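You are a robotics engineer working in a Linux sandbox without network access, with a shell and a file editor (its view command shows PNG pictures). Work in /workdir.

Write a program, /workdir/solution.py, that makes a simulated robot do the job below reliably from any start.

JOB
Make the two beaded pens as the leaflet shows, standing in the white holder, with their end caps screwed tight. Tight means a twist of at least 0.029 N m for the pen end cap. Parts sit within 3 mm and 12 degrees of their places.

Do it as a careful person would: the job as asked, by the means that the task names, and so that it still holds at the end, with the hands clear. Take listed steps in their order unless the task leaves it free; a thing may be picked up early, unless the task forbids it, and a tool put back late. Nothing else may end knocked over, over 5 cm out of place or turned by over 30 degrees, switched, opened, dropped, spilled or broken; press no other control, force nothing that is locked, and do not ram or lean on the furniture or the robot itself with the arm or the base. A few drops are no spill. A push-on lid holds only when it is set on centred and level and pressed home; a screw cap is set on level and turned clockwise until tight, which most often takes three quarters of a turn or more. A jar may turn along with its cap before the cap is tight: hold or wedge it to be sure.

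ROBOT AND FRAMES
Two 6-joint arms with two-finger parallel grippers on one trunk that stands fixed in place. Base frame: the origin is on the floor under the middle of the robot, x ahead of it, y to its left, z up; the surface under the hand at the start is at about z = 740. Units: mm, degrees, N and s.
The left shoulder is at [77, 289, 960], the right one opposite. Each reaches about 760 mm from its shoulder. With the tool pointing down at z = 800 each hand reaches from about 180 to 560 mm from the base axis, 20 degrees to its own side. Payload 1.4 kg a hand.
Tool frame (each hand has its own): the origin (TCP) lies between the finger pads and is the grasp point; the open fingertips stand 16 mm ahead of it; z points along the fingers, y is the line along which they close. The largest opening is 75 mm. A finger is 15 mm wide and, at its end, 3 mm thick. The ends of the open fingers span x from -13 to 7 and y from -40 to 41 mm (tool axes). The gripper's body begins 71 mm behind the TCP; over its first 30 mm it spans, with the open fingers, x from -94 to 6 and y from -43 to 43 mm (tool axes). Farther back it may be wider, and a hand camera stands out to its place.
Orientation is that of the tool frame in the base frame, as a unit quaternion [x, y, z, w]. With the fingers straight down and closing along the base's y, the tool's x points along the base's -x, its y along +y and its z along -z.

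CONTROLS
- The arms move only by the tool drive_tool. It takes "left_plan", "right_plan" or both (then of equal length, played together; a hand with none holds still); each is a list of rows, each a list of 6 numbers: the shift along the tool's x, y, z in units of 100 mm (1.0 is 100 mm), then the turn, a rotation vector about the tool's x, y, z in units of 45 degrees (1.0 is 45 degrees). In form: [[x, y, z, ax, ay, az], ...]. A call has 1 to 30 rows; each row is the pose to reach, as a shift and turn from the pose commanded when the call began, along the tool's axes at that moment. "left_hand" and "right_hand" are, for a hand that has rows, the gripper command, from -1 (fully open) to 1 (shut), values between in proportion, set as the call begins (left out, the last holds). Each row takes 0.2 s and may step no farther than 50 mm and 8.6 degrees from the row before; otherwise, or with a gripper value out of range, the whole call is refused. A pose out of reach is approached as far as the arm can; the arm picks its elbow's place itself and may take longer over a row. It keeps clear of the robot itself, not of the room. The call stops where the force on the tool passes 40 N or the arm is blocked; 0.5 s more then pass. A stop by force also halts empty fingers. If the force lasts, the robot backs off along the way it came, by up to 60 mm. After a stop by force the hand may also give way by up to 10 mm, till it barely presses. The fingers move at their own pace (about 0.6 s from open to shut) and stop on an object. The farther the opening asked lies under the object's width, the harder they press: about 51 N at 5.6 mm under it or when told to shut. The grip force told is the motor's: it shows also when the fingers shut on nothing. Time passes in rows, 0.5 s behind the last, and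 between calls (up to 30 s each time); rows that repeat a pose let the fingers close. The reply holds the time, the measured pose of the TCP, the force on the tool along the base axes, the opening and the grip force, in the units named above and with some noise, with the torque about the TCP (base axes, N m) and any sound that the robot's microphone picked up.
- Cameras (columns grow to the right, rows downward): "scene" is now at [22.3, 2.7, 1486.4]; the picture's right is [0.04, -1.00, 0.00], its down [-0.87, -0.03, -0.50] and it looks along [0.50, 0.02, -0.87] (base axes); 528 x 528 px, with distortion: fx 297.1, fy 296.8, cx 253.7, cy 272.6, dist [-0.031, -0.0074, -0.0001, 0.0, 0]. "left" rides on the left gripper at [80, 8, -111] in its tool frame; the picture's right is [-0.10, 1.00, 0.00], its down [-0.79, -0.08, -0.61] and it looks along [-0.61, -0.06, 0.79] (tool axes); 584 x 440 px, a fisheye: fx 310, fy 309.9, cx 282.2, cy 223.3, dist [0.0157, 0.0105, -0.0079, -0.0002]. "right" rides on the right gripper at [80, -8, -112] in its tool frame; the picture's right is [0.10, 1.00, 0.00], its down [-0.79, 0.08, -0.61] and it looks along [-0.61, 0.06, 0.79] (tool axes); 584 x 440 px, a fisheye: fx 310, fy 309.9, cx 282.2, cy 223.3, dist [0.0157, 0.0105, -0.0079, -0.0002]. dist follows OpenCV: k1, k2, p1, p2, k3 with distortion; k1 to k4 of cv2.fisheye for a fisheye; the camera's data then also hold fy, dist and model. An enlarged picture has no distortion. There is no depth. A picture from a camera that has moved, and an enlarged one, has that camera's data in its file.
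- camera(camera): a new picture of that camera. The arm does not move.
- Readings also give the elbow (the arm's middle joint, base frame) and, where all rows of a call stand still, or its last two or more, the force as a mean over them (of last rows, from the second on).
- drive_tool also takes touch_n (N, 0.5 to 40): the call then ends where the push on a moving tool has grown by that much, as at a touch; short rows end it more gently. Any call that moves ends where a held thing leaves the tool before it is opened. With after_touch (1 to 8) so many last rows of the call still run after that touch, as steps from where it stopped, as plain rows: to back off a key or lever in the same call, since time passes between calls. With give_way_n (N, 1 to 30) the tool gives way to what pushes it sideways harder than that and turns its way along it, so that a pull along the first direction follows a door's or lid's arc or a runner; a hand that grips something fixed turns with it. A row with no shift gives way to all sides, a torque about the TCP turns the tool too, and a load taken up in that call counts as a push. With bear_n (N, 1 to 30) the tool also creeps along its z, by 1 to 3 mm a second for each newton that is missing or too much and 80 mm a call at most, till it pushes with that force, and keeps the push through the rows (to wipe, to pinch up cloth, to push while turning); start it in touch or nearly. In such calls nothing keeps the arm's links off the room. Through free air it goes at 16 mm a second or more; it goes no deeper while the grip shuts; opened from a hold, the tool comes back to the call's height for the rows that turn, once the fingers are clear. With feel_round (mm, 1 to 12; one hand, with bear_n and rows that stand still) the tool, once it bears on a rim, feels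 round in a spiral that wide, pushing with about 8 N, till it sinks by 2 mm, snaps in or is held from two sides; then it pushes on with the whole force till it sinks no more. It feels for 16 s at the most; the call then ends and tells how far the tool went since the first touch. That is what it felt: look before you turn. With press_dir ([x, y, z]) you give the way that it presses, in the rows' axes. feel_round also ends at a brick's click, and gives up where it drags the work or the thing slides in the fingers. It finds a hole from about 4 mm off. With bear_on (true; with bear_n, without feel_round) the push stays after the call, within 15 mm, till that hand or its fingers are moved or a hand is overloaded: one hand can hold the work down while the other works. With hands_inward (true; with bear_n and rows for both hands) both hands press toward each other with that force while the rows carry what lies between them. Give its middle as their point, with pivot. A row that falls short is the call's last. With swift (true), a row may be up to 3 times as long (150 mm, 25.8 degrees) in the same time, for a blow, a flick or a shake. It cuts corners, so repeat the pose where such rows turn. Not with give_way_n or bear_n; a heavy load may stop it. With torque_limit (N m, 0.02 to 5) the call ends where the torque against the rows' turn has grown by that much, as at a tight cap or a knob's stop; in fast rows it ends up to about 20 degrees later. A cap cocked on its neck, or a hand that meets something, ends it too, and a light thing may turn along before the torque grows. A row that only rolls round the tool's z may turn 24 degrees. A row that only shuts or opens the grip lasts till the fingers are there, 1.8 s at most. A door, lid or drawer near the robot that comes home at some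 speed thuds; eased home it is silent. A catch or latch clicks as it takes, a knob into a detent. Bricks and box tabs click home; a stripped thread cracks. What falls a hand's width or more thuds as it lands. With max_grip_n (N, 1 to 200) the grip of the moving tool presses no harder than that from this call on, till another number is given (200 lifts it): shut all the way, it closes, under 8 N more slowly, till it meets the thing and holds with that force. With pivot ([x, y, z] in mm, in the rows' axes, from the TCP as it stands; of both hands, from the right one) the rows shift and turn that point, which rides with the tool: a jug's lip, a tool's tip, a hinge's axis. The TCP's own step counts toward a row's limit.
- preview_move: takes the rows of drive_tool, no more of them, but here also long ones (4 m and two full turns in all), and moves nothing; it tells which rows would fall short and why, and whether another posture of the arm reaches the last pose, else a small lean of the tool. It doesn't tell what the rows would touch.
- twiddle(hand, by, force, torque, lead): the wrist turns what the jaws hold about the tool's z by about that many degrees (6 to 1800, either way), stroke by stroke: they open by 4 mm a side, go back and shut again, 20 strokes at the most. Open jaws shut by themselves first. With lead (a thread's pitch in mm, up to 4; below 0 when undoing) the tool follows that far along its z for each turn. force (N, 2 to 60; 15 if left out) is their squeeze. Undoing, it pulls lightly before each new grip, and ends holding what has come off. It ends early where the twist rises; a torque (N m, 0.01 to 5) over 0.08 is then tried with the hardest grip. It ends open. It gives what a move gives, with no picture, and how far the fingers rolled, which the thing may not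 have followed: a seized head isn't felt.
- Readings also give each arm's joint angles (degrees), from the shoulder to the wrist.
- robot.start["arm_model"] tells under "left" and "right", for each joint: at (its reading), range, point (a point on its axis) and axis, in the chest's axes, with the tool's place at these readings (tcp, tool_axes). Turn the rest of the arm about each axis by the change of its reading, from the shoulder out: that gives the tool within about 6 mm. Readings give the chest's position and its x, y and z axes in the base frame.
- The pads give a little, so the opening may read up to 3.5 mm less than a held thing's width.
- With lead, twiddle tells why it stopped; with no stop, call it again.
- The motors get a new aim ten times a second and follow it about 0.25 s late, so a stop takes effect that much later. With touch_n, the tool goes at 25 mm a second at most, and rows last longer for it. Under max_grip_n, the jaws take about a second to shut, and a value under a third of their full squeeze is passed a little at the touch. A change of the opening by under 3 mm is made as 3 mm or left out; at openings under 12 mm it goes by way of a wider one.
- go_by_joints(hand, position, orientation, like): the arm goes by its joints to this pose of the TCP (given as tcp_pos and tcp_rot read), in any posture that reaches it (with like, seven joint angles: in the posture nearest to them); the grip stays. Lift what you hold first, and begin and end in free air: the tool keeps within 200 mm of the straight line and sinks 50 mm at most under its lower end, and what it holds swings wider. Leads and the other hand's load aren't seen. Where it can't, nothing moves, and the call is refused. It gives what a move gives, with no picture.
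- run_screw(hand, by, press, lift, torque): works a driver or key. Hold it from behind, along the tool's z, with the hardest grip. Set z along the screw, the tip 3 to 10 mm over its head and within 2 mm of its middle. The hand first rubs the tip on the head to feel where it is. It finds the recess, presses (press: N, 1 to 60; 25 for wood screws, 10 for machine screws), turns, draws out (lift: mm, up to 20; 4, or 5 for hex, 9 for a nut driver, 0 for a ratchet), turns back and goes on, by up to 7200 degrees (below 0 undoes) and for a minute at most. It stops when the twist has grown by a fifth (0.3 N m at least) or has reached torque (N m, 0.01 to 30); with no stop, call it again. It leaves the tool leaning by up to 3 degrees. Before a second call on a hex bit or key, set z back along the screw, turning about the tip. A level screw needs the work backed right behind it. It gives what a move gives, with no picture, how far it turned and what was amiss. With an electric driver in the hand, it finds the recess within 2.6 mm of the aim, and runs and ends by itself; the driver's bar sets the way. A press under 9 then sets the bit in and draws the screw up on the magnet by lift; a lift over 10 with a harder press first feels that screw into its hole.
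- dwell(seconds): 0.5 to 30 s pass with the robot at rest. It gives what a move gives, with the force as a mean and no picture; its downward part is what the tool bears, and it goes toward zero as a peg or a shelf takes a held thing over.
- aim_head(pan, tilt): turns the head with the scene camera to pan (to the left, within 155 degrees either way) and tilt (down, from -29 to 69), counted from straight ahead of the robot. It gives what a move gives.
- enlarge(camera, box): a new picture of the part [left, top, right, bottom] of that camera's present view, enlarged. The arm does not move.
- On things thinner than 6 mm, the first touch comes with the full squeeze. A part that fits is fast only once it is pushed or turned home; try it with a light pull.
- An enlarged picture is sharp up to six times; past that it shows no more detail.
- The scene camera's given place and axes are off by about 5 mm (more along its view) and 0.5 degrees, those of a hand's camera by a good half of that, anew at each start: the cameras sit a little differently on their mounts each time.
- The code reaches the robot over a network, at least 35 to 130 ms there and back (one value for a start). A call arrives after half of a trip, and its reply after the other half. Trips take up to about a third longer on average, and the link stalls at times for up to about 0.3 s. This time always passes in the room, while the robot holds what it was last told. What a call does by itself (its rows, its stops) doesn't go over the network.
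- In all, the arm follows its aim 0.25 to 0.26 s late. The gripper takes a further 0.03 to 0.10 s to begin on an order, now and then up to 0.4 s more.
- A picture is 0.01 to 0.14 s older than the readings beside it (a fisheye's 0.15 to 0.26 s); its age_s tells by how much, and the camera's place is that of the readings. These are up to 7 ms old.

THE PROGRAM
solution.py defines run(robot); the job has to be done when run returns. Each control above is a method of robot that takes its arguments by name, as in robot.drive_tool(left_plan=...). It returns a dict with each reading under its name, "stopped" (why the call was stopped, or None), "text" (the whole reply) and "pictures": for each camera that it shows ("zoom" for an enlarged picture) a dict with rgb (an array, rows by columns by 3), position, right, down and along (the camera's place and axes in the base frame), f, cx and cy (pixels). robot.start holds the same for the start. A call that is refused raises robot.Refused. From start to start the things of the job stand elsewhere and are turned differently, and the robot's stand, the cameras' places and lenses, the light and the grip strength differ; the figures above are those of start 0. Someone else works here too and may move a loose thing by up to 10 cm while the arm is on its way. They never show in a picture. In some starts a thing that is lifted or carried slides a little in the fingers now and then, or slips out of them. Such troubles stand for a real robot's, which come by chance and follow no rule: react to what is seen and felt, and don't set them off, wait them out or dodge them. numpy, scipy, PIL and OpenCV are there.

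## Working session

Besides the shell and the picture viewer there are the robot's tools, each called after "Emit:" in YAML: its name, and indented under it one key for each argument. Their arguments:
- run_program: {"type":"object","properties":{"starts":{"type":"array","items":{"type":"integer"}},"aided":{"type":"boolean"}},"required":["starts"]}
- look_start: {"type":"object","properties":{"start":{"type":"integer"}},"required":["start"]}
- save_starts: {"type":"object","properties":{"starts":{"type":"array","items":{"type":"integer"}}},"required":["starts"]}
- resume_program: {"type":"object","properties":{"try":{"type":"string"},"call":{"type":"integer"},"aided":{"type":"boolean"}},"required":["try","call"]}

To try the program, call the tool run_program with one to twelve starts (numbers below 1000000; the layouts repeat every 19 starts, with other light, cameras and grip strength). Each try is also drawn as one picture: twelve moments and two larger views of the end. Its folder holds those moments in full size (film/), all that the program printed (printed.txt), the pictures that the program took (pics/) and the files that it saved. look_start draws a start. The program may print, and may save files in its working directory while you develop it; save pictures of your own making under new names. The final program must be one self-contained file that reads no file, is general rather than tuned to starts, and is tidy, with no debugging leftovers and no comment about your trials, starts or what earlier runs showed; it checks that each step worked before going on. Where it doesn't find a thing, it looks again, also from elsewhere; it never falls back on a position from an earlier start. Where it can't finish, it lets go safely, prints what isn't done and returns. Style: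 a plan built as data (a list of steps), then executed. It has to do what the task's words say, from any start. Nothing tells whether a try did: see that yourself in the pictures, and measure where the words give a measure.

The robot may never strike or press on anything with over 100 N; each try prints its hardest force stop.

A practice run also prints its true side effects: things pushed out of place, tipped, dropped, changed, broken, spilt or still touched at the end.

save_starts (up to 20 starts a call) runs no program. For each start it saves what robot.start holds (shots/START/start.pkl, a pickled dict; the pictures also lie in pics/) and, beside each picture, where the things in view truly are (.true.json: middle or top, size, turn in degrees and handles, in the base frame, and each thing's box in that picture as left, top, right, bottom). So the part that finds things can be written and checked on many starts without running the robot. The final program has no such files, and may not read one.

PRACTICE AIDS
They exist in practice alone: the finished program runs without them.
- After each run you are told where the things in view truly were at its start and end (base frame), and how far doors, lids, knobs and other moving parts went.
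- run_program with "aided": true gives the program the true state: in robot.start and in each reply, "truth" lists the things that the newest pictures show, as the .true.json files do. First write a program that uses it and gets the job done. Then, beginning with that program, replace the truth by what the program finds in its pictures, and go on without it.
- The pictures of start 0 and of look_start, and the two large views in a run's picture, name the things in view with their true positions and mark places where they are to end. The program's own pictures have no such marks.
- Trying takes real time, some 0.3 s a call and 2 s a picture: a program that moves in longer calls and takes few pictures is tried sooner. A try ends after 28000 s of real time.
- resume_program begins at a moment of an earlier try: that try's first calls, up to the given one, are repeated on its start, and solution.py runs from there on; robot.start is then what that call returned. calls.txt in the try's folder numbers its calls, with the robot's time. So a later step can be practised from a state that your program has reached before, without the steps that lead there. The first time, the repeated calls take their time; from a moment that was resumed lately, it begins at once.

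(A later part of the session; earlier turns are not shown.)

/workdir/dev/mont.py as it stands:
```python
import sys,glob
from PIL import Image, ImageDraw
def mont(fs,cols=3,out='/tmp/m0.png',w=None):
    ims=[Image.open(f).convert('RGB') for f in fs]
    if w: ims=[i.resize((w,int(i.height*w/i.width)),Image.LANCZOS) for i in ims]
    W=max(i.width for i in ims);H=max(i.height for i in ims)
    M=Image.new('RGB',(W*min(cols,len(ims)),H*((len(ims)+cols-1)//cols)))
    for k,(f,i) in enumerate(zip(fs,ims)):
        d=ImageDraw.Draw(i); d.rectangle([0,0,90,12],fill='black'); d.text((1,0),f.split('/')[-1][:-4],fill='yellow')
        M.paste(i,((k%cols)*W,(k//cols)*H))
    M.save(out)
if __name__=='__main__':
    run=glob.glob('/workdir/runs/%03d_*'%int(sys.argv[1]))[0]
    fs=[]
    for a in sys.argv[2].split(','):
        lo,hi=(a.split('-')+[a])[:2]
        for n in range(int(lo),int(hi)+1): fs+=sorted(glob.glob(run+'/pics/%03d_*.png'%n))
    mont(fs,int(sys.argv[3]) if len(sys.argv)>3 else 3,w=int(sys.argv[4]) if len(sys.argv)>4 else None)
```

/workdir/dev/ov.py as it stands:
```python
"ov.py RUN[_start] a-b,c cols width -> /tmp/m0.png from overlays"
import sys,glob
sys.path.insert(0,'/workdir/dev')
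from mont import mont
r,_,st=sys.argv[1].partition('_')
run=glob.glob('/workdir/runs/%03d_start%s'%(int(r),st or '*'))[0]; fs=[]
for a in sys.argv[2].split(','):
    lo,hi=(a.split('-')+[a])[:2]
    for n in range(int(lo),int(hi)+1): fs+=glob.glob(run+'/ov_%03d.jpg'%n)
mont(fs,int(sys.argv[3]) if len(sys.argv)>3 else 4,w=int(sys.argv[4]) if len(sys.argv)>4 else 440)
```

```bash
cd /workdir && cat src/p3_vision.py; cat dev/hook.py dev/x8.py dev/ck.py dev/x10.py dev/build.py
```

```text
# ---------------------------------------------------------------- pictures

HUES = {  # paint: hue, its spread, least saturation
    "wood": (37, 16, 0.12), "pink": (333, 22, 0.18), "teal": (175, 17, 0.35),
    "purple": (277, 24, 0.3), "blue": (216, 18, 0.33), "green": (135, 28, 0.3),
    "yellow": (46, 16, 0.62), "orange": (14, 12, 0.55), "red": (0, 13, 0.55),
}


def sample(image, px):
    """The image's values at pixel places of shape (rows, columns, 2)."""
    return cv2.remap(image, np.float32(px), None, cv2.INTER_LINEAR, borderMode=cv2.BORDER_REPLICATE)


class View:
    """A picture with its lens. Points are given in the camera's axes."""

    def __init__(self, camera, picture):
        self.camera = camera
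        self.rgb = np.float32(picture["rgb"]) / 255
        self.size = np.array(self.rgb.shape[1::-1])
        axes = np.c_[picture["right"], picture["down"], picture["along"]]
        self.read_pose = frame(picture["position"], Rotation.from_matrix(axes).as_matrix())
        self.focal = np.array([picture["f"], picture.get("fy", picture["f"])])
        self.centre = np.array([picture["cx"], picture["cy"]])
        self.lens, self.dist = picture.get("model"), picture.get("dist")
        self.hsv = cv2.cvtColor(cv2.GaussianBlur(self.rgb, (0, 0), 0.7), cv2.COLOR_RGB2HSV)
        self.maps = {}
        slopes = np.gradient(cv2.GaussianBlur(self.rgb, (0, 0), 1), axis=(0, 1))
        self.grain = np.clip(np.median(np.linalg.norm(slopes, axis=(0, 3))), 0.002, 0.007)

    def pixels(self, points):
        r = np.hypot(points[..., 0], points[..., 1]) + 1e-9
        angle, k = np.arctan2(r, points[..., 2]), self.dist
        if self.lens == "fisheye":
            q = np.minimum(angle, 1.3) ** 2
            bent = angle * (1 + q * (k[0] + q * (k[1] + q * (k[2] + q * k[3]))))
        else:
            bent = np.tan(np.minimum(angle, 1.5))
            if self.lens:
                q = np.minimum(bent, 1.6) ** 2
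                bent = bent * (1 + q * (k[0] + q * k[1]))
        return self.centre + self.focal * points[..., :2] * (bent / r)[..., None]

    def shows(self, px, border=4):
        return ((px > border) & (px < self.size - 1 - border)).all(-1)

    def likeness(self, paint):
        """How much each pixel looks like the paint, 0 to 1; all colours for a plain outline."""
        if paint not in self.maps:
            hue, sat, val = np.moveaxis(self.hsv, 2, 0)
            if paint in HUES:
                middle, spread, least = HUES[paint]
                like = (np.clip(2 - 1.5 * np.abs(wrap(hue - middle)) / spread, 0, 1)
                        * np.clip((sat - least) / 0.14 + 0.3, 0, 1) * np.clip(val / 0.08 - 0.7, 0, 1))
                if paint == "wood":
                    like = like * np.clip(1.6 * val - 0.2, 0, 2)
            elif paint == "white":
                like = np.clip(2.2 * self.rgb.min(2) - 0.4, 0, 2)
            elif paint == "dark":
                like = np.clip(1.3 - 2.6 * self.rgb.min(2), -1, 2)
            elif paint == "black":
                like = np.clip(1.5 - 4 * val, 0, 1)
            elif paint == "edge":
                slopes = np.gradient(cv2.GaussianBlur(np.sqrt(self.rgb), (0, 0), 1), axis=(0, 1))
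                like = cv2.GaussianBlur(np.tanh(np.linalg.norm(slopes, axis=(0, 3)) / 0.04), (0, 0), 2.5)
            else:
                like = self.rgb
            self.maps[paint] = np.float32(like)
        return self.maps[paint]

    def contrast(self, paint, px, normals, width):
        """How much outlines at these places look like the paint's edge, up to 1."""
        key = (paint, width)
        if key not in self.maps:
            self.maps[key] = cv2.GaussianBlur(self.likeness(paint), (0, 0), width * 0.6)
        step = sample(self.maps[key], px - width * normals) - sample(self.maps[key], px + width * normals)
        if step.ndim == 3:
            return 0.7 * np.tanh(np.abs(step).sum(2) / 0.35) * self.shows(px, 0)
        return np.tanh(1.5 * step) * self.shows(px, 0)

    def edges(self, paint, px, normals, reach):
        """For each outline point, how far out the picture's edge lies, and how clear it is."""
        offsets = np.arange(-reach - 2, reach + 2.1, 0.5)
        across = px[:, None] + offsets[None, :, None] * normals[:, None]
        sideways = (normals[:, ::-1] * [1, -1])[:, None]

        def slope(image):
            strip = np.mean([sample(image, across + s * sideways) for s in (-1.5, 0, 1.5)], axis=0)
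            return 2 * gaussian_filter1d(strip, 1.8, axis=1, order=1, mode="nearest")

        steep = np.linalg.norm(slope(self.rgb), axis=2)
        merit = np.sqrt(steep)
        if self.likeness(paint).ndim == 2:
            merit = merit * (0.3 + np.clip(-8 * slope(self.likeness(paint)), -0.25, 0.7))
        peak = (steep >= np.roll(steep, 1, 1)) & (steep >= np.roll(steep, -1, 1)) & (np.abs(offsets) <= reach)
        merit = merit * peak * np.exp(-0.5 * (offsets / reach) ** 2)
        row, k = np.arange(len(px)), np.clip(merit.argmax(1), 1, len(offsets) - 2)
        before, top, after = steep[row, k - 1], steep[row, k], steep[row, k + 1]
        shift = np.clip(0.5 * (before - after) / np.minimum(before - 2 * top + after, -1e-9), -1, 1)
        clear = np.minimum((merit[row, k] - 0.04) / 0.1, top / self.grain / 4 - 0.5)
        return offsets[k] + 0.5 * shift, np.clip(clear, 0, 1)


class Outline:
    """The part of a model's outline that a view should show."""

    def __init__(self, view, pose, solids, screens):
        """pose: the model in the camera's axes; screens: what may hide it, in the camera's axes."""
        self.view = view
        eye = inverse(pose)[:3, 3]
        points, outward, paints = [np.zeros((0, 3))], [np.zeros((0, 3))], []
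        for solid in (s for s in solids if s.paint):
            mm_per_px = np.linalg.norm(solid.middle - eye) / view.focal[0]
            rim, out = solid.rim(eye, max(2 * mm_per_px, solid.radius ** 0.7 / 5))
            keep = view.shows(view.pixels(carry(pose, rim)))
            for other in solids:
                if other is not solid:
                    keep &= ~other.covers(eye, rim, -0.1, behind=other.paint == solid.paint)
            points.append(rim[keep])
            outward.append(out[keep])
            paints += [solid.paint] * keep.sum()
        points, outward = np.vstack(points), np.vstack(outward)
        keep = np.ones(len(points), bool)
        for solid in screens:
            keep &= ~solid.covers(np.zeros(3), carry(pose, points), 0.6)
        self.points, self.outward = points[keep], outward[keep]
        paints = np.array(paints)[keep]
        self.groups = [(paint, paints == paint) for paint in np.unique(paints)]

    def trace(self, pose):
        """Its pixels, their outward normals and how they move with the model's pose."""
        def pixels(points):
            return self.view.pixels(carry(pose, points))

        px = pixels(self.points)
        along = np.cross(self.outward, self.points - inverse(pose)[:3, 3])
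        normals = unit(pixels(self.points + 0.05 * unit(along)) - px)[:, ::-1] * [1, -1]
        normals *= np.sign(((pixels(self.points + 0.05 * self.outward) - px) * normals).sum(1))[:, None]
        moves = [(pixels(carry(twist(0.02 * e), self.points)) - px) / 0.02 for e in np.eye(6)]
        return px, normals, np.stack(moves, axis=2)


def search(outline, pose, root, rng, painted):
    """The deviation from the expected pose, within root's spread, that suits the paints or the plain edges best."""
    view, best, spread = outline.view, np.zeros((1, 6)), 1.4
    for count in (2400, 1200, 900, 600, 600, 600, 600):
        px, normals, moves = outline.trace(pose @ twist(root @ best[0]))
        moves = moves @ root
        scatter = spread * np.sqrt((np.einsum("nij,ni->nj", moves, normals) ** 2).sum(1).mean())
        width = next((w for w in (12, 8, 5, 3, 2) if w < scatter / 3.5), 1.4)
        guesses = best[rng.integers(len(best), size=count)] + spread * rng.standard_normal((count, 6))
        guesses[:len(best)] = best
        score = np.zeros(count)
        for paint, members in outline.groups:
            every = np.flatnonzero(members)[::1 + len(px) // 110]
            places = px[every] + ((guesses - best[0]) @ moves[every].reshape(-1, 6).T).reshape(count, -1, 2)
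            score += view.contrast(paint if painted else None, places, normals[every], width).mean(1) * members.mean()
        best = guesses[np.argsort(0.004 * (guesses ** 2).sum(1) - score)[:24]]
        if scatter < 1.5:
            break
        spread *= 0.45
    return root @ best[0]


def register(view, pose, cov, solids, screens, rng, painted=True):
    """Fit a model to a view, from an expected pose in the camera's axes and its covariance.

    Returns the deviation, the information that the view adds, and the share of the outline found.
    """
    delta = np.zeros(6)
    for reach in (None, 4.0, 2.5, 2.0):
        outline = Outline(view, pose @ twist(delta), solids, screens)
        if len(outline.points) < 10:
            return delta, np.zeros((6, 6)), 0.0
        if reach is None:
            delta = search(outline, pose, np.linalg.cholesky(cov), rng, painted)
            continue
        px, normals, moves = outline.trace(pose @ twist(delta))
        moves = np.einsum("nij,ni->nj", moves, normals)
        gaps, clear = np.zeros((2, len(px)))
        px_per_mm = view.focal[0] / np.linalg.norm(carry(pose, outline.points), axis=1).mean()
        slack = 0.5 + 0.1 * px_per_mm
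        for paint, members in outline.groups:
            gaps[members], clear[members] = view.edges(paint, px[members], normals[members], reach * max(1, slack))
        swell = np.array([members * (0.25 + 0.07 * px_per_mm) for _, members in outline.groups]).T
        step, misfit = np.zeros(6), gaps / slack
        for _ in range(6):
            weight = np.diag(clear / (1 + misfit ** 2) / slack ** 2 * 2 / np.sqrt(len(px)))
            bias = np.linalg.solve(np.eye(swell.shape[1]) + swell.T @ weight @ swell, swell.T @ weight)
            weight = weight - weight @ swell @ bias  # each paint's outline may be a little too wide or narrow
            info = moves.T @ weight @ moves
            step = np.linalg.solve(np.eye(6) + cov @ info, cov @ (moves.T @ weight @ gaps) - delta)
            misfit = gaps - moves @ step
            misfit = (misfit - swell @ bias @ misfit) / slack
        delta = untwist(twist(delta) @ twist(step))
    return delta, info, np.mean((np.abs(misfit) < 1.5) * np.minimum(1, 2 * clear))


# ================================================================ DEV ONLY
import pickle, time, traceback
np.set_printoptions(precision=2, suppress=True, linewidth=200)
LOGF = open('log.txt', 'w'); REC = []; LAST = []; STATE = dict(n=0, t=0)
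def say(*a): print('%3d %6.1f' % (STATE['n'], STATE['t']), *a, file=LOGF, flush=True)
class Recorder:
    def __init__(s, robot): s.r = robot; s.start = robot.start; s.Refused = robot.Refused; s.keep('start', {}, robot.start)
    def keep(s, name, kw, r):
        q = {k: v for k, v in r.items() if k != 'pictures'}
        q['pictures'] = {c: {a: b for a, b in p.items() if a != 'rgb'} for c, p in (r.get('pictures') or {}).items()}
        REC.append((name, kw, q)); STATE['t'] = r.get('time_s', STATE['t'])
    def __getattr__(s, name):
        def call(**kw):
            r = getattr(s.r, name)(**kw); STATE['n'] += 1; s.keep(name, kw, r); return r
        return call
_reg = register
def register(*a, **k):
    r = _reg(*a, **k); k = len(a) > 6 and not a[6]
    if k: say('      plain %.2f against %.2f' % (r[2], LAST[2]))
    if not k or r[2] > max(0.7, LAST[2] + 0.15): LAST[:] = r
    return r
def overlay(W, v, names):
    im = (v.rgb * 255).astype(np.uint8).copy(); cam = v.camera + ' camera'; every = [*W.things, *SHOULDERS]
    for n in [m for m in every if any(k == m or (k in FURNITURE and k in W.lineage(m)) for k in names)]:
        pose = inverse(W.pose(cam)) @ W.pose(n); o = Outline(v, pose, W.solids(n), W.bodies([m for m in every if m != n], cam))
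        for q in v.pixels(carry(pose, o.points)):
            cv2.circle(im, tuple(int(round(a * 16)) for a in q), 12, (255, 0, 0) if 'pink' not in n and 'orange' not in n else (0, 255, 0), -1, cv2.LINE_AA, 4)
    return im
def versus(W, name):
    T = REC[-1][2].get('truth') if REC else None
    if T and name in W.things and W.things[name].parent in SHOULDERS:
        c = W.point(name, (PARTS[name].height / 2 if name in PARTS else 76) * UP); t = min(T, key=lambda t: np.linalg.norm(t['centre'] - W.point(W.things[name].parent, GRASP)) + 500 * (('able pen' in t['name']) != (name not in PARTS)))
        say('      held', name, 'true-belief', (t['centre'] - c).round(1), 'tilt true', t['tilt'], 'belief %.0f' % np.degrees(np.arccos(W.pose(name)[2, 2])))
_fit = World.fit
def fit(W, v, name, *a, **k):
    ok = _fit(W, v, name, *a, **k); say('   fit', v.camera, name, 'OK' if ok else 'FAIL', '%.2f' % LAST[2], LAST[0])
    versus(W, name)
    v.names = getattr(v, 'names', []) + [name]
    if STATE.get('draw', True): cv2.imwrite('ov_%03d.jpg' % STATE['n'], overlay(W, v, v.names)[:, :, ::-1], [cv2.IMWRITE_JPEG_QUALITY, 88])
    return ok
World.fit = fit
_play = Rig.play
def play(s, hand, poses, **k):
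    ok = _play(s, hand, poses, **k); r = s.reply; e = untwist(inverse(poses[-1]) @ s.world.read_pose[hand])
    say('play', hand, len(poses), {a: round(b, 2) if isinstance(b, float) else b for a, b in k.items()} or '', 'at', s.world.point(hand).round(1), 'err', s.world.read_pose[hand][:3, 3] - poses[-1][:3, 3], '%.1f' % np.linalg.norm(e[3:]),
        'F', r[hand + '_wrist_force'], 'w', r[hand + '_gripper_width'], r[hand + '_grip_force'], r['stopped'] or '', ' | '.join(l for l in r['text'].split('\n') if l and not any(l.startswith(x) for x in ('left_', 'right_', 'left j', 'right j', 'time_s', 'chest', 'head', 'truth')))[:260])
    return ok
Rig.play = play
def _traced(name):
    f = getattr(Maker, name)
    def g(s, *a, **k):
        say('==', name, *[x for x in a if isinstance(x, str)]); r = f(s, *a, **k); return r
    setattr(Maker, name, g)
for _n in [*vars(Maker), *vars(Finder)]:
    if callable(getattr(Maker, _n)) and _n not in ('close_in', 'look', 'see', 'along', 'hole', 'upright', 'lean', 'watch', 'guide', 'foot', 'entered', '__init__'): _traced(_n)
_watch=Maker.watch
def watch(s,*a,**k):
    r=_watch(s,*a,**k); say('WATCHED',s.foot(*a[:2]),'lean %.1f'%s.lean(a[0])); return r
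Maker.watch=watch
def from_truth(T):
    out = {}; caps = sorted([x for x in T if x['name'] == 'pen end cap'], key=lambda x: x['centre'][1])
    for n, c, y in (('right board', caps[0], 30), ('left board', caps[1], -30)):
        R = turn(z=c['yaw']); out[n] = frame((*(c['centre'] - R @ [0, y, 0])[:2], 740), R)
    P = [x for x in T if x['name'] == 'beadable pen']; R = turn(z=P[0]['yaw'])
    out['rest'] = frame((*(np.mean([p['centre'] for p in P], 0) - R @ [3, 0, 0])[:2], 740), R)
    H = [x for x in T if x['name'] == 'pen holder'][0]; out['holder'] = frame((*H['centre'][:2], 740), turn(z=H['yaw']))
    return out
def checkpoint(m, tag):
    pickle.dump({k: v for k, v in vars(m).items() if k not in ('robot', 'reply', 'lenses')} | {'lenses': {h: {a: b for a, b in vars(v).items() if a not in ('rgb', 'hsv', 'maps')} for h, v in m.lenses.items()}} | {'world': {k: v for k, v in vars(m.world).items() if k != 'things'}, 'things': {n: (t.parent, t.seat) for n, t in m.world.things.items()}}, open('ck_%03d.pkl' % STATE['n'], 'wb')); say('CHECKPOINT', tag)
def restore(robot, data):
    m = Maker.__new__(Maker); d = pickle.loads(data); W = World.__new__(World); W.setbacks = []; vars(W).update(d.pop('world'))
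    S = dict({n: p.solids for n, p in PARTS.items()}, **{'left board': BOARD, 'right board': BOARD, 'rest': REST, 'holder': HOLDER, 'pink pen': pen('pink'), 'teal pen': pen('teal')})
    W.things = {n: Thing(p, s, S.get(n, [])) for n, (p, s) in d.pop('things').items()}
    for h, v in list(d['lenses'].items()): d['lenses'][h] = View.__new__(View); vars(d['lenses'][h]).update(v)
    if 'backdrop' in W.things: W.things['backdrop'].solids = backdrop(W)[1]
    vars(m).update(d); m.world, m.robot, m.reply = W, robot, robot.start; return m
def run(robot):
    try: main(Recorder(robot))
    except Exception: say(traceback.format_exc()); print(traceback.format_exc()[-600:])
    pickle.dump(REC, open('rec.pkl', 'wb'))
def tell(tag):
    T=[r for r in REC if r[2].get('truth')][-1][2]['truth']
    say('TRUTH',tag,*['%s %s yaw %s tilt %s z %s |'%(t['name'][-6:],t['centre'][:2],t['yaw'],t['tilt'],t['foot_top_z'][0]) for t in T if t['name'] in('pen end cap','beadable pen','pen holder') and (t['centre'][2]>800 or t['name']=='pen holder')])
def resync(m):
    m.world.take_readings(m.robot.start if 'left_tcp_pos' in m.robot.start else m.robot.dwell(seconds=0.5))
    if not hasattr(m,'aim'): m.aim=dict(m.world.read_pose)
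_co=carry_out
def carry_out(m,step,tr):
    r=_co(m,step,tr); checkpoint(m,' '.join(step)); return r
_T=Trouble.__init__
def _ti(s,*a): say('TROUBLE',*a); _T(s,*a)
Trouble.__init__=_ti
_rf=refined
def refined(W,v,name,g):
    r=_rf(W,v,name,g); say('   refined',v.camera,name,len(g),'%.2f'%r[0][0],r[0][1][:3,3],'axis',r[0][1][:3,2])
    if v.camera!='scene' and v.lens is None:
        old=W.things[name]; W.things[name]=Thing(None,r[0][1]@frame(-bulk(name)),old.solids); cv2.imwrite('ov_%03d.jpg'%STATE['n'],overlay(W,v,[name])[:,:,::-1]); W.things[name]=old
    return r
def main(robot): real_run(robot)
"offline: load(run,n) -> Maker restored from a checkpoint"
import os,sys,glob,json
os.makedirs('/tmp/fake',exist_ok=True); os.chdir('/tmp/fake')
for f in sorted(glob.glob('/workdir/src/p*.py')): exec(compile(open(f).read().replace('\ndef run(robot):','\ndef real_run(robot):'),f,'exec'),globals())
exec(open('/workdir/dev/hook.py').read()); STATE['draw']=False
_o=open('/workdir/dev/off.py').read(); exec(_o[_o.index('def loadpic'):_o.index('def overlay')]); exec(_o[_o.index('def sheet'):_o.index('_reg=')])
def load(run,n=None):
    class R: start={}
    f=sorted(glob.glob(f'/workdir/runs/{run}/ck_*.pkl'))[-1] if n is None else f'/workdir/runs/{run}/ck_{n:03d}.pkl'
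    m=restore(R,open(f,'rb').read())
    if 'backdrop' in m.world.things: m.world.things['backdrop'].solids=backdrop(m.world)[1]
    return m
def pic(run,n,cam):
    return View(cam,loadpic(sorted(glob.glob(f'/workdir/runs/{run}/pics/*.png'))[n] if n<0 else glob.glob(f'/workdir/runs/{run}/pics/{n:03d}_*.png')[0]))
def wire(W,v,names,im=None):
    im=(v.rgb**.5*255).astype(np.uint8).copy() if im is None else im; cam=v.camera+' camera'
    for n in names:
        pose=inverse(W.pose(cam))@W.pose(n)
        for s in W.solids(n):
            rim,_=s.rim(inverse(pose)[:3,3],1.5)
            for q in v.pixels(carry(pose,rim)):
                if np.abs(q).max()<3000: cv2.circle(im,tuple(int(round(a*16)) for a in q),12,(255,0,0),-1,cv2.LINE_AA,4)
    return im
exec(open('/dev/null').read())
_co=carry_out
def carry_out(m,step,tr):
    r=_co(m,step,tr); checkpoint(m,' '.join(step)); return r
_T=Trouble.__init__
def _ti(s,*a): say('TROUBLE',*a); _T(s,*a)
Trouble.__init__=_ti
def main(robot):
    m=restore(robot,CK); W=m.world; name='teal pen'
    hand,hold,grasp,m.put=pen_grasp(W,name,W.point('holder',m.hole(name))); m.taken=W.pose(name)@grasp
    resync(m); m.aim=dict(W.read_pose); say(hand,hold)
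    W.put(name,hand,inverse(backed(grasp,4)),np.zeros(6)); W.pinch(name,hand,hold)
    m.grip(hand,0)
    for step in PLAN[10:11]: print(step,carry_out(m,step,(Trouble,)))
"build.py [experiment [checkpoint.pkl]] -> solution.py"
import sys,glob,base64
s=''.join(open(f).read() for f in sorted(glob.glob('/workdir/src/p*.py')))
if len(sys.argv)>1:
    s=s.replace('\ndef run(robot):','\ndef real_run(robot):')+open('/workdir/dev/hook.py').read()
    if len(sys.argv)>2: s+='import base64\nCK=base64.b64decode(%r)\nSTATE["n"]=%d\n'%(base64.b64encode(open(sys.argv[2],'rb').read()),int(sys.argv[2].split("_")[-1][:-4]))
    s+=open(f'/workdir/dev/{sys.argv[1]}.py').read()
compile(s,'solution.py','exec'); open('/workdir/solution.py','w').write(s)
```

```bash
cd /workdir && grep -n "TROUBLE" runs/029_*/log.txt | cut -c1-160; echo; awk '$1>=555 && $1<=590' runs/029_start99/log.txt | cut -c1-230
```

```text
runs/029_start100/log.txt:60: 39   46.6 TROUBLE the left arm is held up
runs/029_start103/log.txt:580:373  531.6 TROUBLE the right arm is held up
runs/029_start105/log.txt:536:318  364.9 TROUBLE the left arm is held up
runs/029_start105/log.txt:790:512  673.2 TROUBLE the right arm is held up
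runs/029_start105/log.txt:1175:736  945.8 TROUBLE the right cap is not where it was
runs/029_start108/log.txt:177:107  129.7 TROUBLE the left arm is held up
runs/029_start109/log.txt:117: 75  102.8 TROUBLE the left arm is held up
runs/029_start113/log.txt:372:222  298.7 TROUBLE the pink pen is not where it was
runs/029_start99/log.txt:880:575  809.8 TROUBLE the fingers missed the right cap

555  786.6    fit right teal pen OK 0.91 [-1.09 -0.72  0.22  0.4  -0.46  0.05]
556  787.7 play right 2  at [545.4 -72.4 808.7] err [-0.36 -0.51 -1.32] 0.3 F [-0.1, -0.4, 0.1] w 26.3 0.2  
557  787.7    fit right teal pen OK 0.91 [-0.32 -0.04  0.32 -0.02 -0.14  0.  ]
557  787.7 == seize right teal pen
558  789.2 play right 3 {'max_grip_n': 200, 'right_hand': 1.0} at [545.6 -72.5 808.4] err [-0.36 -0.41 -1.32] 0.4 F [0.6, 0.0, -0.3] w 10.7 52.3  
559  790.2 play left 1 {'max_grip_n': 200, 'left_hand': 0.36} at [ 357.1  341.  1069.2] err [ 0.78 -0.36 -0.55] 0.1 F [-0.1, 0.6, -0.6] w 23.8 0.1  
560  794.2 play left 17  at [532.2 -42.3 934.7] err [0.32 2.45 2.36] 0.4 F [-1.2, 0.8, 0.4] w 23.8 0.0  
561  794.2    fit left left OK 0.84 [-0.4   0.4  -0.8   0.01 -0.04  0.03]
561  794.2    fit left teal pen OK 1.00 [ 0.55 -0.27  0.29  0.02  0.   -0.02]
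561  794.2    fit left right cap OK 0.92 [ 1.07 -0.77  0.87  1.54  0.77 -0.26]
562  796.0 play left 5  at [545.1 -56.  913.2] err [0.56 0.81 2.25] 0.3 F [-0.5, 1.2, 0.9] w 23.8 0.2  
563  797.1 play left 3  at [545.9 -58.6 908.2] err [-0.02  0.89  1.4 ] 0.3 F [-1.6, 1.1, 0.4] w 23.8 0.1  
564  797.1    fit left right cap OK 0.84 [-0.2  -1.68  1.01  0.71  0.21  1.32]
565  798.2 play left 2  at [547.2 -60.1 910.4] err [ 0.49 -0.08  2.89] 0.3 F [-1.5, 0.7, 0.0] w 23.8 0.2  
566  798.2    fit left right cap OK 0.88 [-0.19 -1.09 -0.21  0.26  0.22 -0.15]
567  800.6 play left 8  at [549.8 -59.  906.3] err [-1.54 -1.91 -0.6 ] 0.3 F [-3.3, 1.4, -1.6] w 23.8 0.1  
568  802.7 play left 8  at [547.1 -60.2 900.7] err [ 0.91 -0.78 -5.43] 0.7 F [1.0, -0.7, -0.2] w 23.8 0.0  
569  802.7    fit left right cap OK 0.79 [ 0.25 -0.64  2.66 -1.22  0.15  2.13]
570  804.5 play left 5  at [546.2 -59.  906.2] err [-0.22 -0.35 -8.28] 0.7 F [0.5, -0.4, -0.8] w 23.8 0.1  
571  805.6 play left 3  at [547.6 -60.2 912. ] err [-0.23 -0.16 -5.62] 0.6 F [-0.1, 0.6, -1.4] w 23.8 0.0  
572  806.6 play left 2  at [547.7 -60.2 911.8] err [-0.11 -0.18 -3.06] 0.6 F [0.3, 0.6, -0.7] w 23.8 0.1  
573  807.5 play left 2  at [549.4 -59.9 912.5] err [1.65 0.16 0.2 ] 0.2 F [-3.1, 1.9, -0.5] w 23.8 0.1  
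573  807.5 == seize left right cap
574  808.9 play left 3 {'max_grip_n': 200, 'left_hand': 1.0} at [552.  -62.8 917.9] err [ 3.95 -2.64  5.5 ] 1.1 F [0.4, -0.2, 1.3] w 0.0 40.0  
575  809.8 play left 1 {'max_grip_n': 200, 'left_hand': 0.36} at [552.1 -62.4 917.8] err [ 4.15 -2.24  5.4 ] 1.1 F [0.4, -0.6, -0.2] w 24.0 0.1  
575  809.8 TROUBLE the fingers missed the right cap
575  809.8 == recover right cap teal pen
575  809.8 == disengage
576  810.6 play left 1  at [552.4 -62.1 918.1] err [0.3 0.3 0.3] 0.1 F [-2.7, 0.7, -0.8] w 24.0 0.0  
577  811.3 play right 1  at [545.5 -72.8 808.6] err [-0.1 -0.2 -0.1] 0.2 F [0.8, 0.8, -0.7] w 10.7 52.3  
578  812.1 play left 1 {'max_grip_n': 200, 'left_hand': 0.31} at [551.8 -62.8 918.3] err [-0.4 -0.4  0.4] 0.1 F [-1.1, 0.6, -0.7] w 27.0 0.0  
579  813.4 play left 4  at [525.5 -35.  936.1] err [ 0.34 -1.84 -3.67] 0.6 F [2.0, -1.3, -0.5] w 27.0 0.0  
580  814.4 play right 1 {'max_grip_n': 200, 'right_hand': 0.31} at [544.9 -72.6 807.7] err [-0.6  0.  -1. ] 0.3 F [-0.2, 0.3, 1.1] w 25.7 0.0  
581  815.7 play right 4  at [ 516.1 -103.3  817.4] err [-1.2   1.57 -5.35] 0.9 F [1.8, 1.3, -1.1] w 25.7 0.1  
581  815.7 == find_furniture
581  815.7 == park left
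582  819.8 play left 17  at [ 358.8  340.6 1067.9] err [ 1.38 -1.29 -2.95] 0.2 F [0.1, 0.0, -1.2] w 27.0 0.0  
582  819.8 == park right
583  823.5 play right 16  at [ 357.9 -340.4 1067.7] err [ 0.79  0.06 -2.14] 0.7 F [-0.9, 0.3, -1.9] w 25.7 0.0  
586  824.6 == find left board
587  824.6    fit scene left board OK 1.00 [ 1.36  2.58 -0.52 -0.21  0.03 -0.17]
587  824.6 == find right board
588  824.6    fit scene right board OK 1.00 [-0.72  1.02 -0.56 -0.19  0.1  -0.05]
588  824.6 == find rest
589  824.6    fit scene rest OK 0.98 [ 0.79  0.63  0.39 -0.26 -0.03 -0.27]
589  824.6 == find holder
590  824.6    fit scene holder OK 0.56 [ 0.13  0.84 -0.36  0.16  0.41  0.6 ]
590  824.6 == inspect right cap
590  824.6 == park left
```

```bash
cd /workdir && awk '$1>=200 && $1<=240' runs/029_start113/log.txt | cut -c1-230
```

```text
200  269.3 play left 3  at [544.4 137.5 917.3] err [ 0.13  1.11 -5.72] 0.5 F [-1.2, 0.7, -0.4] w 10.6 20.4  
201  270.3 play left 2  at [545.3 137.7 921.4] err [-0.11  0.86 -4.23] 0.3 F [-2.0, 0.2, -1.6] w 10.6 20.0  
203  270.3    fit right pink pen OK 0.96 [-0.05 -0.04  0.1  -0.01 -0.04 -0.02]
203  270.3    fit right left cap OK 0.94 [ 0.02 -0.23 -0.39  0.39  0.44 -0.09]
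203  270.3    fit left pink pen OK 0.91 [ 0.01  0.32 -0.42 -0.09 -0.03  0.  ]
203  270.3    fit left left cap OK 0.94 [-0.16  0.08  0.18  0.   -0.21  0.01]
203  270.3 WATCHED [-0.15 -0.61  6.52] lean 1.9
204  272.5 play left 5  at [546.  137.2 916.1] err [0.39 0.46 0.77] 0.2 F [0.6, 0.0, 0.4] w 10.6 20.1  
205  273.9 play left 4  at [546.6 137.2 912. ] err [0.99 0.46 3.06] 0.1 F [0.6, 0.5, 0.4] w 10.6 19.8  
207  273.9    fit right pink pen OK 0.71 [ 0.04 -0.68 -0.11  0.14  0.01 -0.01]
207  273.9    fit right left cap OK 1.00 [-1.18 -0.11  0.73  0.25  0.3  -0.07]
207  273.9    fit left pink pen OK 0.77 [ 0.12 -0.25 -0.15 -0.1   0.15  0.2 ]
207  273.9    fit left left cap OK 1.00 [ 0.21  0.    0.02 -0.03  0.2  -0.  ]
207  273.9 WATCHED [ 0.06 -0.61 -2.39] lean 2.0
208  275.9 play left 3  at [546.5 136.8 910.7] err [1.89 0.16 4.67] 0.5 F [0.1, 0.0, 1.5] w 10.6 20.3  
209  277.0 play left 2  at [547.2 136.9 910.9] err [3.56 0.26 6.48] 0.6 F [0.5, -0.7, 2.0] w 10.6 19.8  
209  277.0 == release left cap pink pen
210  278.0 play left 1 {'max_grip_n': 200, 'left_hand': 0.21} at [547.2 136.9 910.8] err [3.56 0.26 6.38] 0.6 F [1.4, -0.7, 0.8] w 29.5 0.0  
210  278.0 == land left cap pink pen
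211  279.2 play left 3  at [526.5 146.2 950.8] err [ 2.47 -2.44 -2.42] 0.4 F [0.3, 0.0, -0.7] w 29.5 0.1  
212  279.2    fit right pink pen OK 0.93 [ 0.41  0.96 -0.1   0.2  -0.04  0.03]
212  279.2    fit right left cap OK 1.00 [ 0.14 -0.51  0.99  2.02  0.39 -3.76]
212  279.2 CHECKPOINT thread left cap pink pen
212  279.2 == tighten left cap pink pen
212  279.2 == thread left cap pink pen
212  279.2 == park left
213  289.4 play left 12  at [ 360.6  341.7 1068.1] err [ 3.14 -0.53 -1.96] 0.6 F [-0.3, -0.4, -0.5] w 29.5 0.0  
214  290.4 play right 1 {'max_grip_n': 200, 'right_hand': 0.31} at [517.5  59.7 953.9] err [ 1.39 -0.5   2.38] 0.4 F [0.8, -0.5, 0.5] w 25.9 0.1  
215  292.5 play right 7  at [550.9  85.7 826.2] err [0.57 1.92 2.71] 0.2 F [-1.9, 0.1, 0.3] w 25.9 0.1  
216  292.5    fit right right OK 0.69 [ 0.75 -0.14 -0.64  0.06 -0.02 -0.02]
216  292.5    fit right holder OK 0.80 [-0.69 -1.32  0.75 -0.07 -0.37 -0.16]
216  292.5    fit right pink pen OK 0.94 [ 0.36  0.36 -0.24  0.05  0.06  0.01]
217  295.0 play right 7  at [549.4 120.8 811.8] err [ 0.21 -3.11  2.4 ] 0.4 F [-1.3, -0.4, 0.1] w 25.9 0.0  
218  296.5 play right 4  at [550.3 127.6 806.8] err [ 1.2  -2.34  1.2 ] 0.6 F [-1.2, -0.8, -0.3] w 25.9 0.0  
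219  297.5 play right 2  at [549.4 127.7 805.4] err [ 1.8  -1.48 -1.51] 0.4 F [0.7, 0.4, 0.8] w 25.9 0.0  
220  298.7 play right 2  at [546.4 126.3 801.7] err [-0.64 -1.94 -7.77] 0.6 F [-2.8, -0.9, 0.6] w 25.9 0.0  
221  298.7    fit right pink pen FAIL 0.00 [0. 0. 0. 0. 0. 0.]
222  298.7    fit right pink pen FAIL 0.00 [0. 0. 0. 0. 0. 0.]
222  298.7 TROUBLE the pink pen is not where it was
222  298.7 == recover left cap pink pen
222  298.7 == disengage
223  299.9 play left 1  at [ 361.4  341.8 1069.7] err [ 0.4 -0.3  1.1] 0.2 F [-0.3, -1.5, -0.3] w 29.5 0.1  
224  300.8 play right 1  at [547.1 124.8 802.6] err [ 0.4 -1.2  0.4] 0.3 F [-1.6, -0.3, 0.8] w 25.9 0.1  
225  301.6 play right 1 {'max_grip_n': 200, 'right_hand': 0.31} at [547.2 124.8 802.7] err [ 0.5 -1.2  0.5] 0.3 F [-2.4, -0.4, 0.3] w 25.9 0.1  
226  303.0 play right 4  at [549.2  85.3 811.7] err [ 0.46  2.11 -5.07] 0.3 F [1.9, 0.5, -0.1] w 25.9 0.0  
226  303.0 == find_furniture
226  303.0 == park left
226  303.0 == park right
228  310.4 play right 28  at [ 359.7 -342.  1068.6] err [ 2.78 -0.15 -1.63] 0.5 F [0.6, 0.3, -0.4] w 25.9 0.1  
231  311.5 == find left board
232  311.5    fit scene left board OK 0.97 [ 3.01  2.1  -0.45 -0.11 -0.05  0.  ]
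232  311.5 == find right board
233  311.5    fit scene right board OK 0.92 [-1.17  0.96 -0.35  0.04 -0.06 -0.54]
233  311.5 == find rest
234  311.5    fit scene rest OK 0.62 [ 0.98  5.15 -0.41 -0.    0.06 -0.12]
234  311.5 == find holder
235  311.5    fit scene holder OK 0.89 [ 0.43 -1.3  -0.25  0.36 -0.6  -0.03]
235  311.5 == inspect left cap
235  311.5 == park right
236  318.1 play left 15  at [512.6 167.  968.5] err [-0.33  2.22  0.07] 0.6 F [-1.2, 0.5, 0.9] w 29.5 0.1  
237  318.1    fit left left OK 0.67 [ 0.45  0.08 -0.45  0.02 -0.05  0.08]
237  318.1    fit left holder OK 0.75 [-0.83  2.41  0.32 -0.13  0.23 -0.41]
238  318.1    fit left pink pen OK 0.84 [-0.63 -0.41 -0.04  0.11  0.14 -0.03]
238  318.1    fit left left cap OK 0.95 [-0.37  0.01  0.16 -0.59 -0.51 -1.84]
238  318.1 == tighten left cap pink pen
238  318.1 == thread left cap pink pen
238  318.1 == park left
239  329.7 play left 15  at [ 358.5  340.9 1068.9] err [ 1.6  -0.7  -1.02] 0.6 F [1.2, -0.6, -0.2] w 29.5 0.1  
240  330.5 play right 1 {'max_grip_n': 200, 'right_hand': 0.31} at [ 359.8 -342.2 1069.4] err [ 1.94 -0.31 -0.34] 0.3 F [-0.3, 0.2, -0.4] w 25.9 0.0  
```

```bash
cd /workdir && python3 dev/ov.py 29_113 216,221,222,237 2 700 && cp /tmp/m0.png /tmp/a.png && python3 dev/ov.py 29_99 561,564,566,569 2 600; awk '$1>=240 && $1<=252' runs/029_start113/log.txt | cut -c1-200
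```

```text
240  330.5 play right 1 {'max_grip_n': 200, 'right_hand': 0.31} at [ 359.8 -342.2 1069.4] err [ 1.94 -0.31 -0.34] 0.3 F [-0.3, 0.2, -0.4] w 25.9 0.0  
242  337.4 play right 26  at [533.2  85.3 827.3] err [ 0.99 -1.46  3.5 ] 0.5 F [-1.8, -1.1, 0.2] w 25.9 0.1  
243  337.4    fit right right OK 0.67 [ 0.7  -0.07 -0.63 -0.02 -0.02 -0.05]
243  337.4    fit right holder OK 0.78 [ 0.82  0.62  0.89 -0.23  0.36  0.29]
243  337.4    fit right pink pen OK 0.95 [ 0.46  0.32 -0.24  0.08 -0.01  0.04]
244  340.0 play right 7  at [544.1 125.2 813.3] err [ 0.09 -0.35  3.51] 0.3 F [-1.2, -0.7, -0.1] w 25.9 0.0  
245  341.2 play right 3  at [545.4 127.8 806.6] err [ 0.49 -0.49  1.52] 0.2 F [-4.3, -2.9, 1.8] w 25.9 0.0  
246  342.3 play right 2  at [545.5 127.6 806.9] err [ 0.39 -1.29  0.08] 0.1 F [-0.7, -0.7, 0.8] w 25.9 0.0  
247  343.3 play right 2  at [544.9 128.7 807.1] err [ 0.13 -0.88 -1.24] 0.1 F [0.4, 0.4, -0.1] w 25.9 0.0  
248  343.3    fit right pink pen OK 0.64 [ 0.61  1.38  1.6   0.04 -0.17  0.06]
249  344.8 play right 3  at [544.5 128.7 805.1] err [-0.78 -1.76 -4.88] 0.2 F [0.4, -0.4, -0.6] w 25.9 0.1  
250  346.1 play right 3  at [544.8 128.1 807.3] err [-0.19 -1.77 -6.42] 0.4 F [-0.6, 0.7, -0.2] w 25.9 0.1  
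251  346.1    fit right pink pen OK 0.67 [ 0.65 -0.77  0.09  0.06 -0.33  0.07]
252  347.4 play right 2  at [543.8 128.7 808.3] err [-0.92 -1.98 -7.59] 0.5 F [0.0, 0.1, -0.6] w 25.9 0.0  
```

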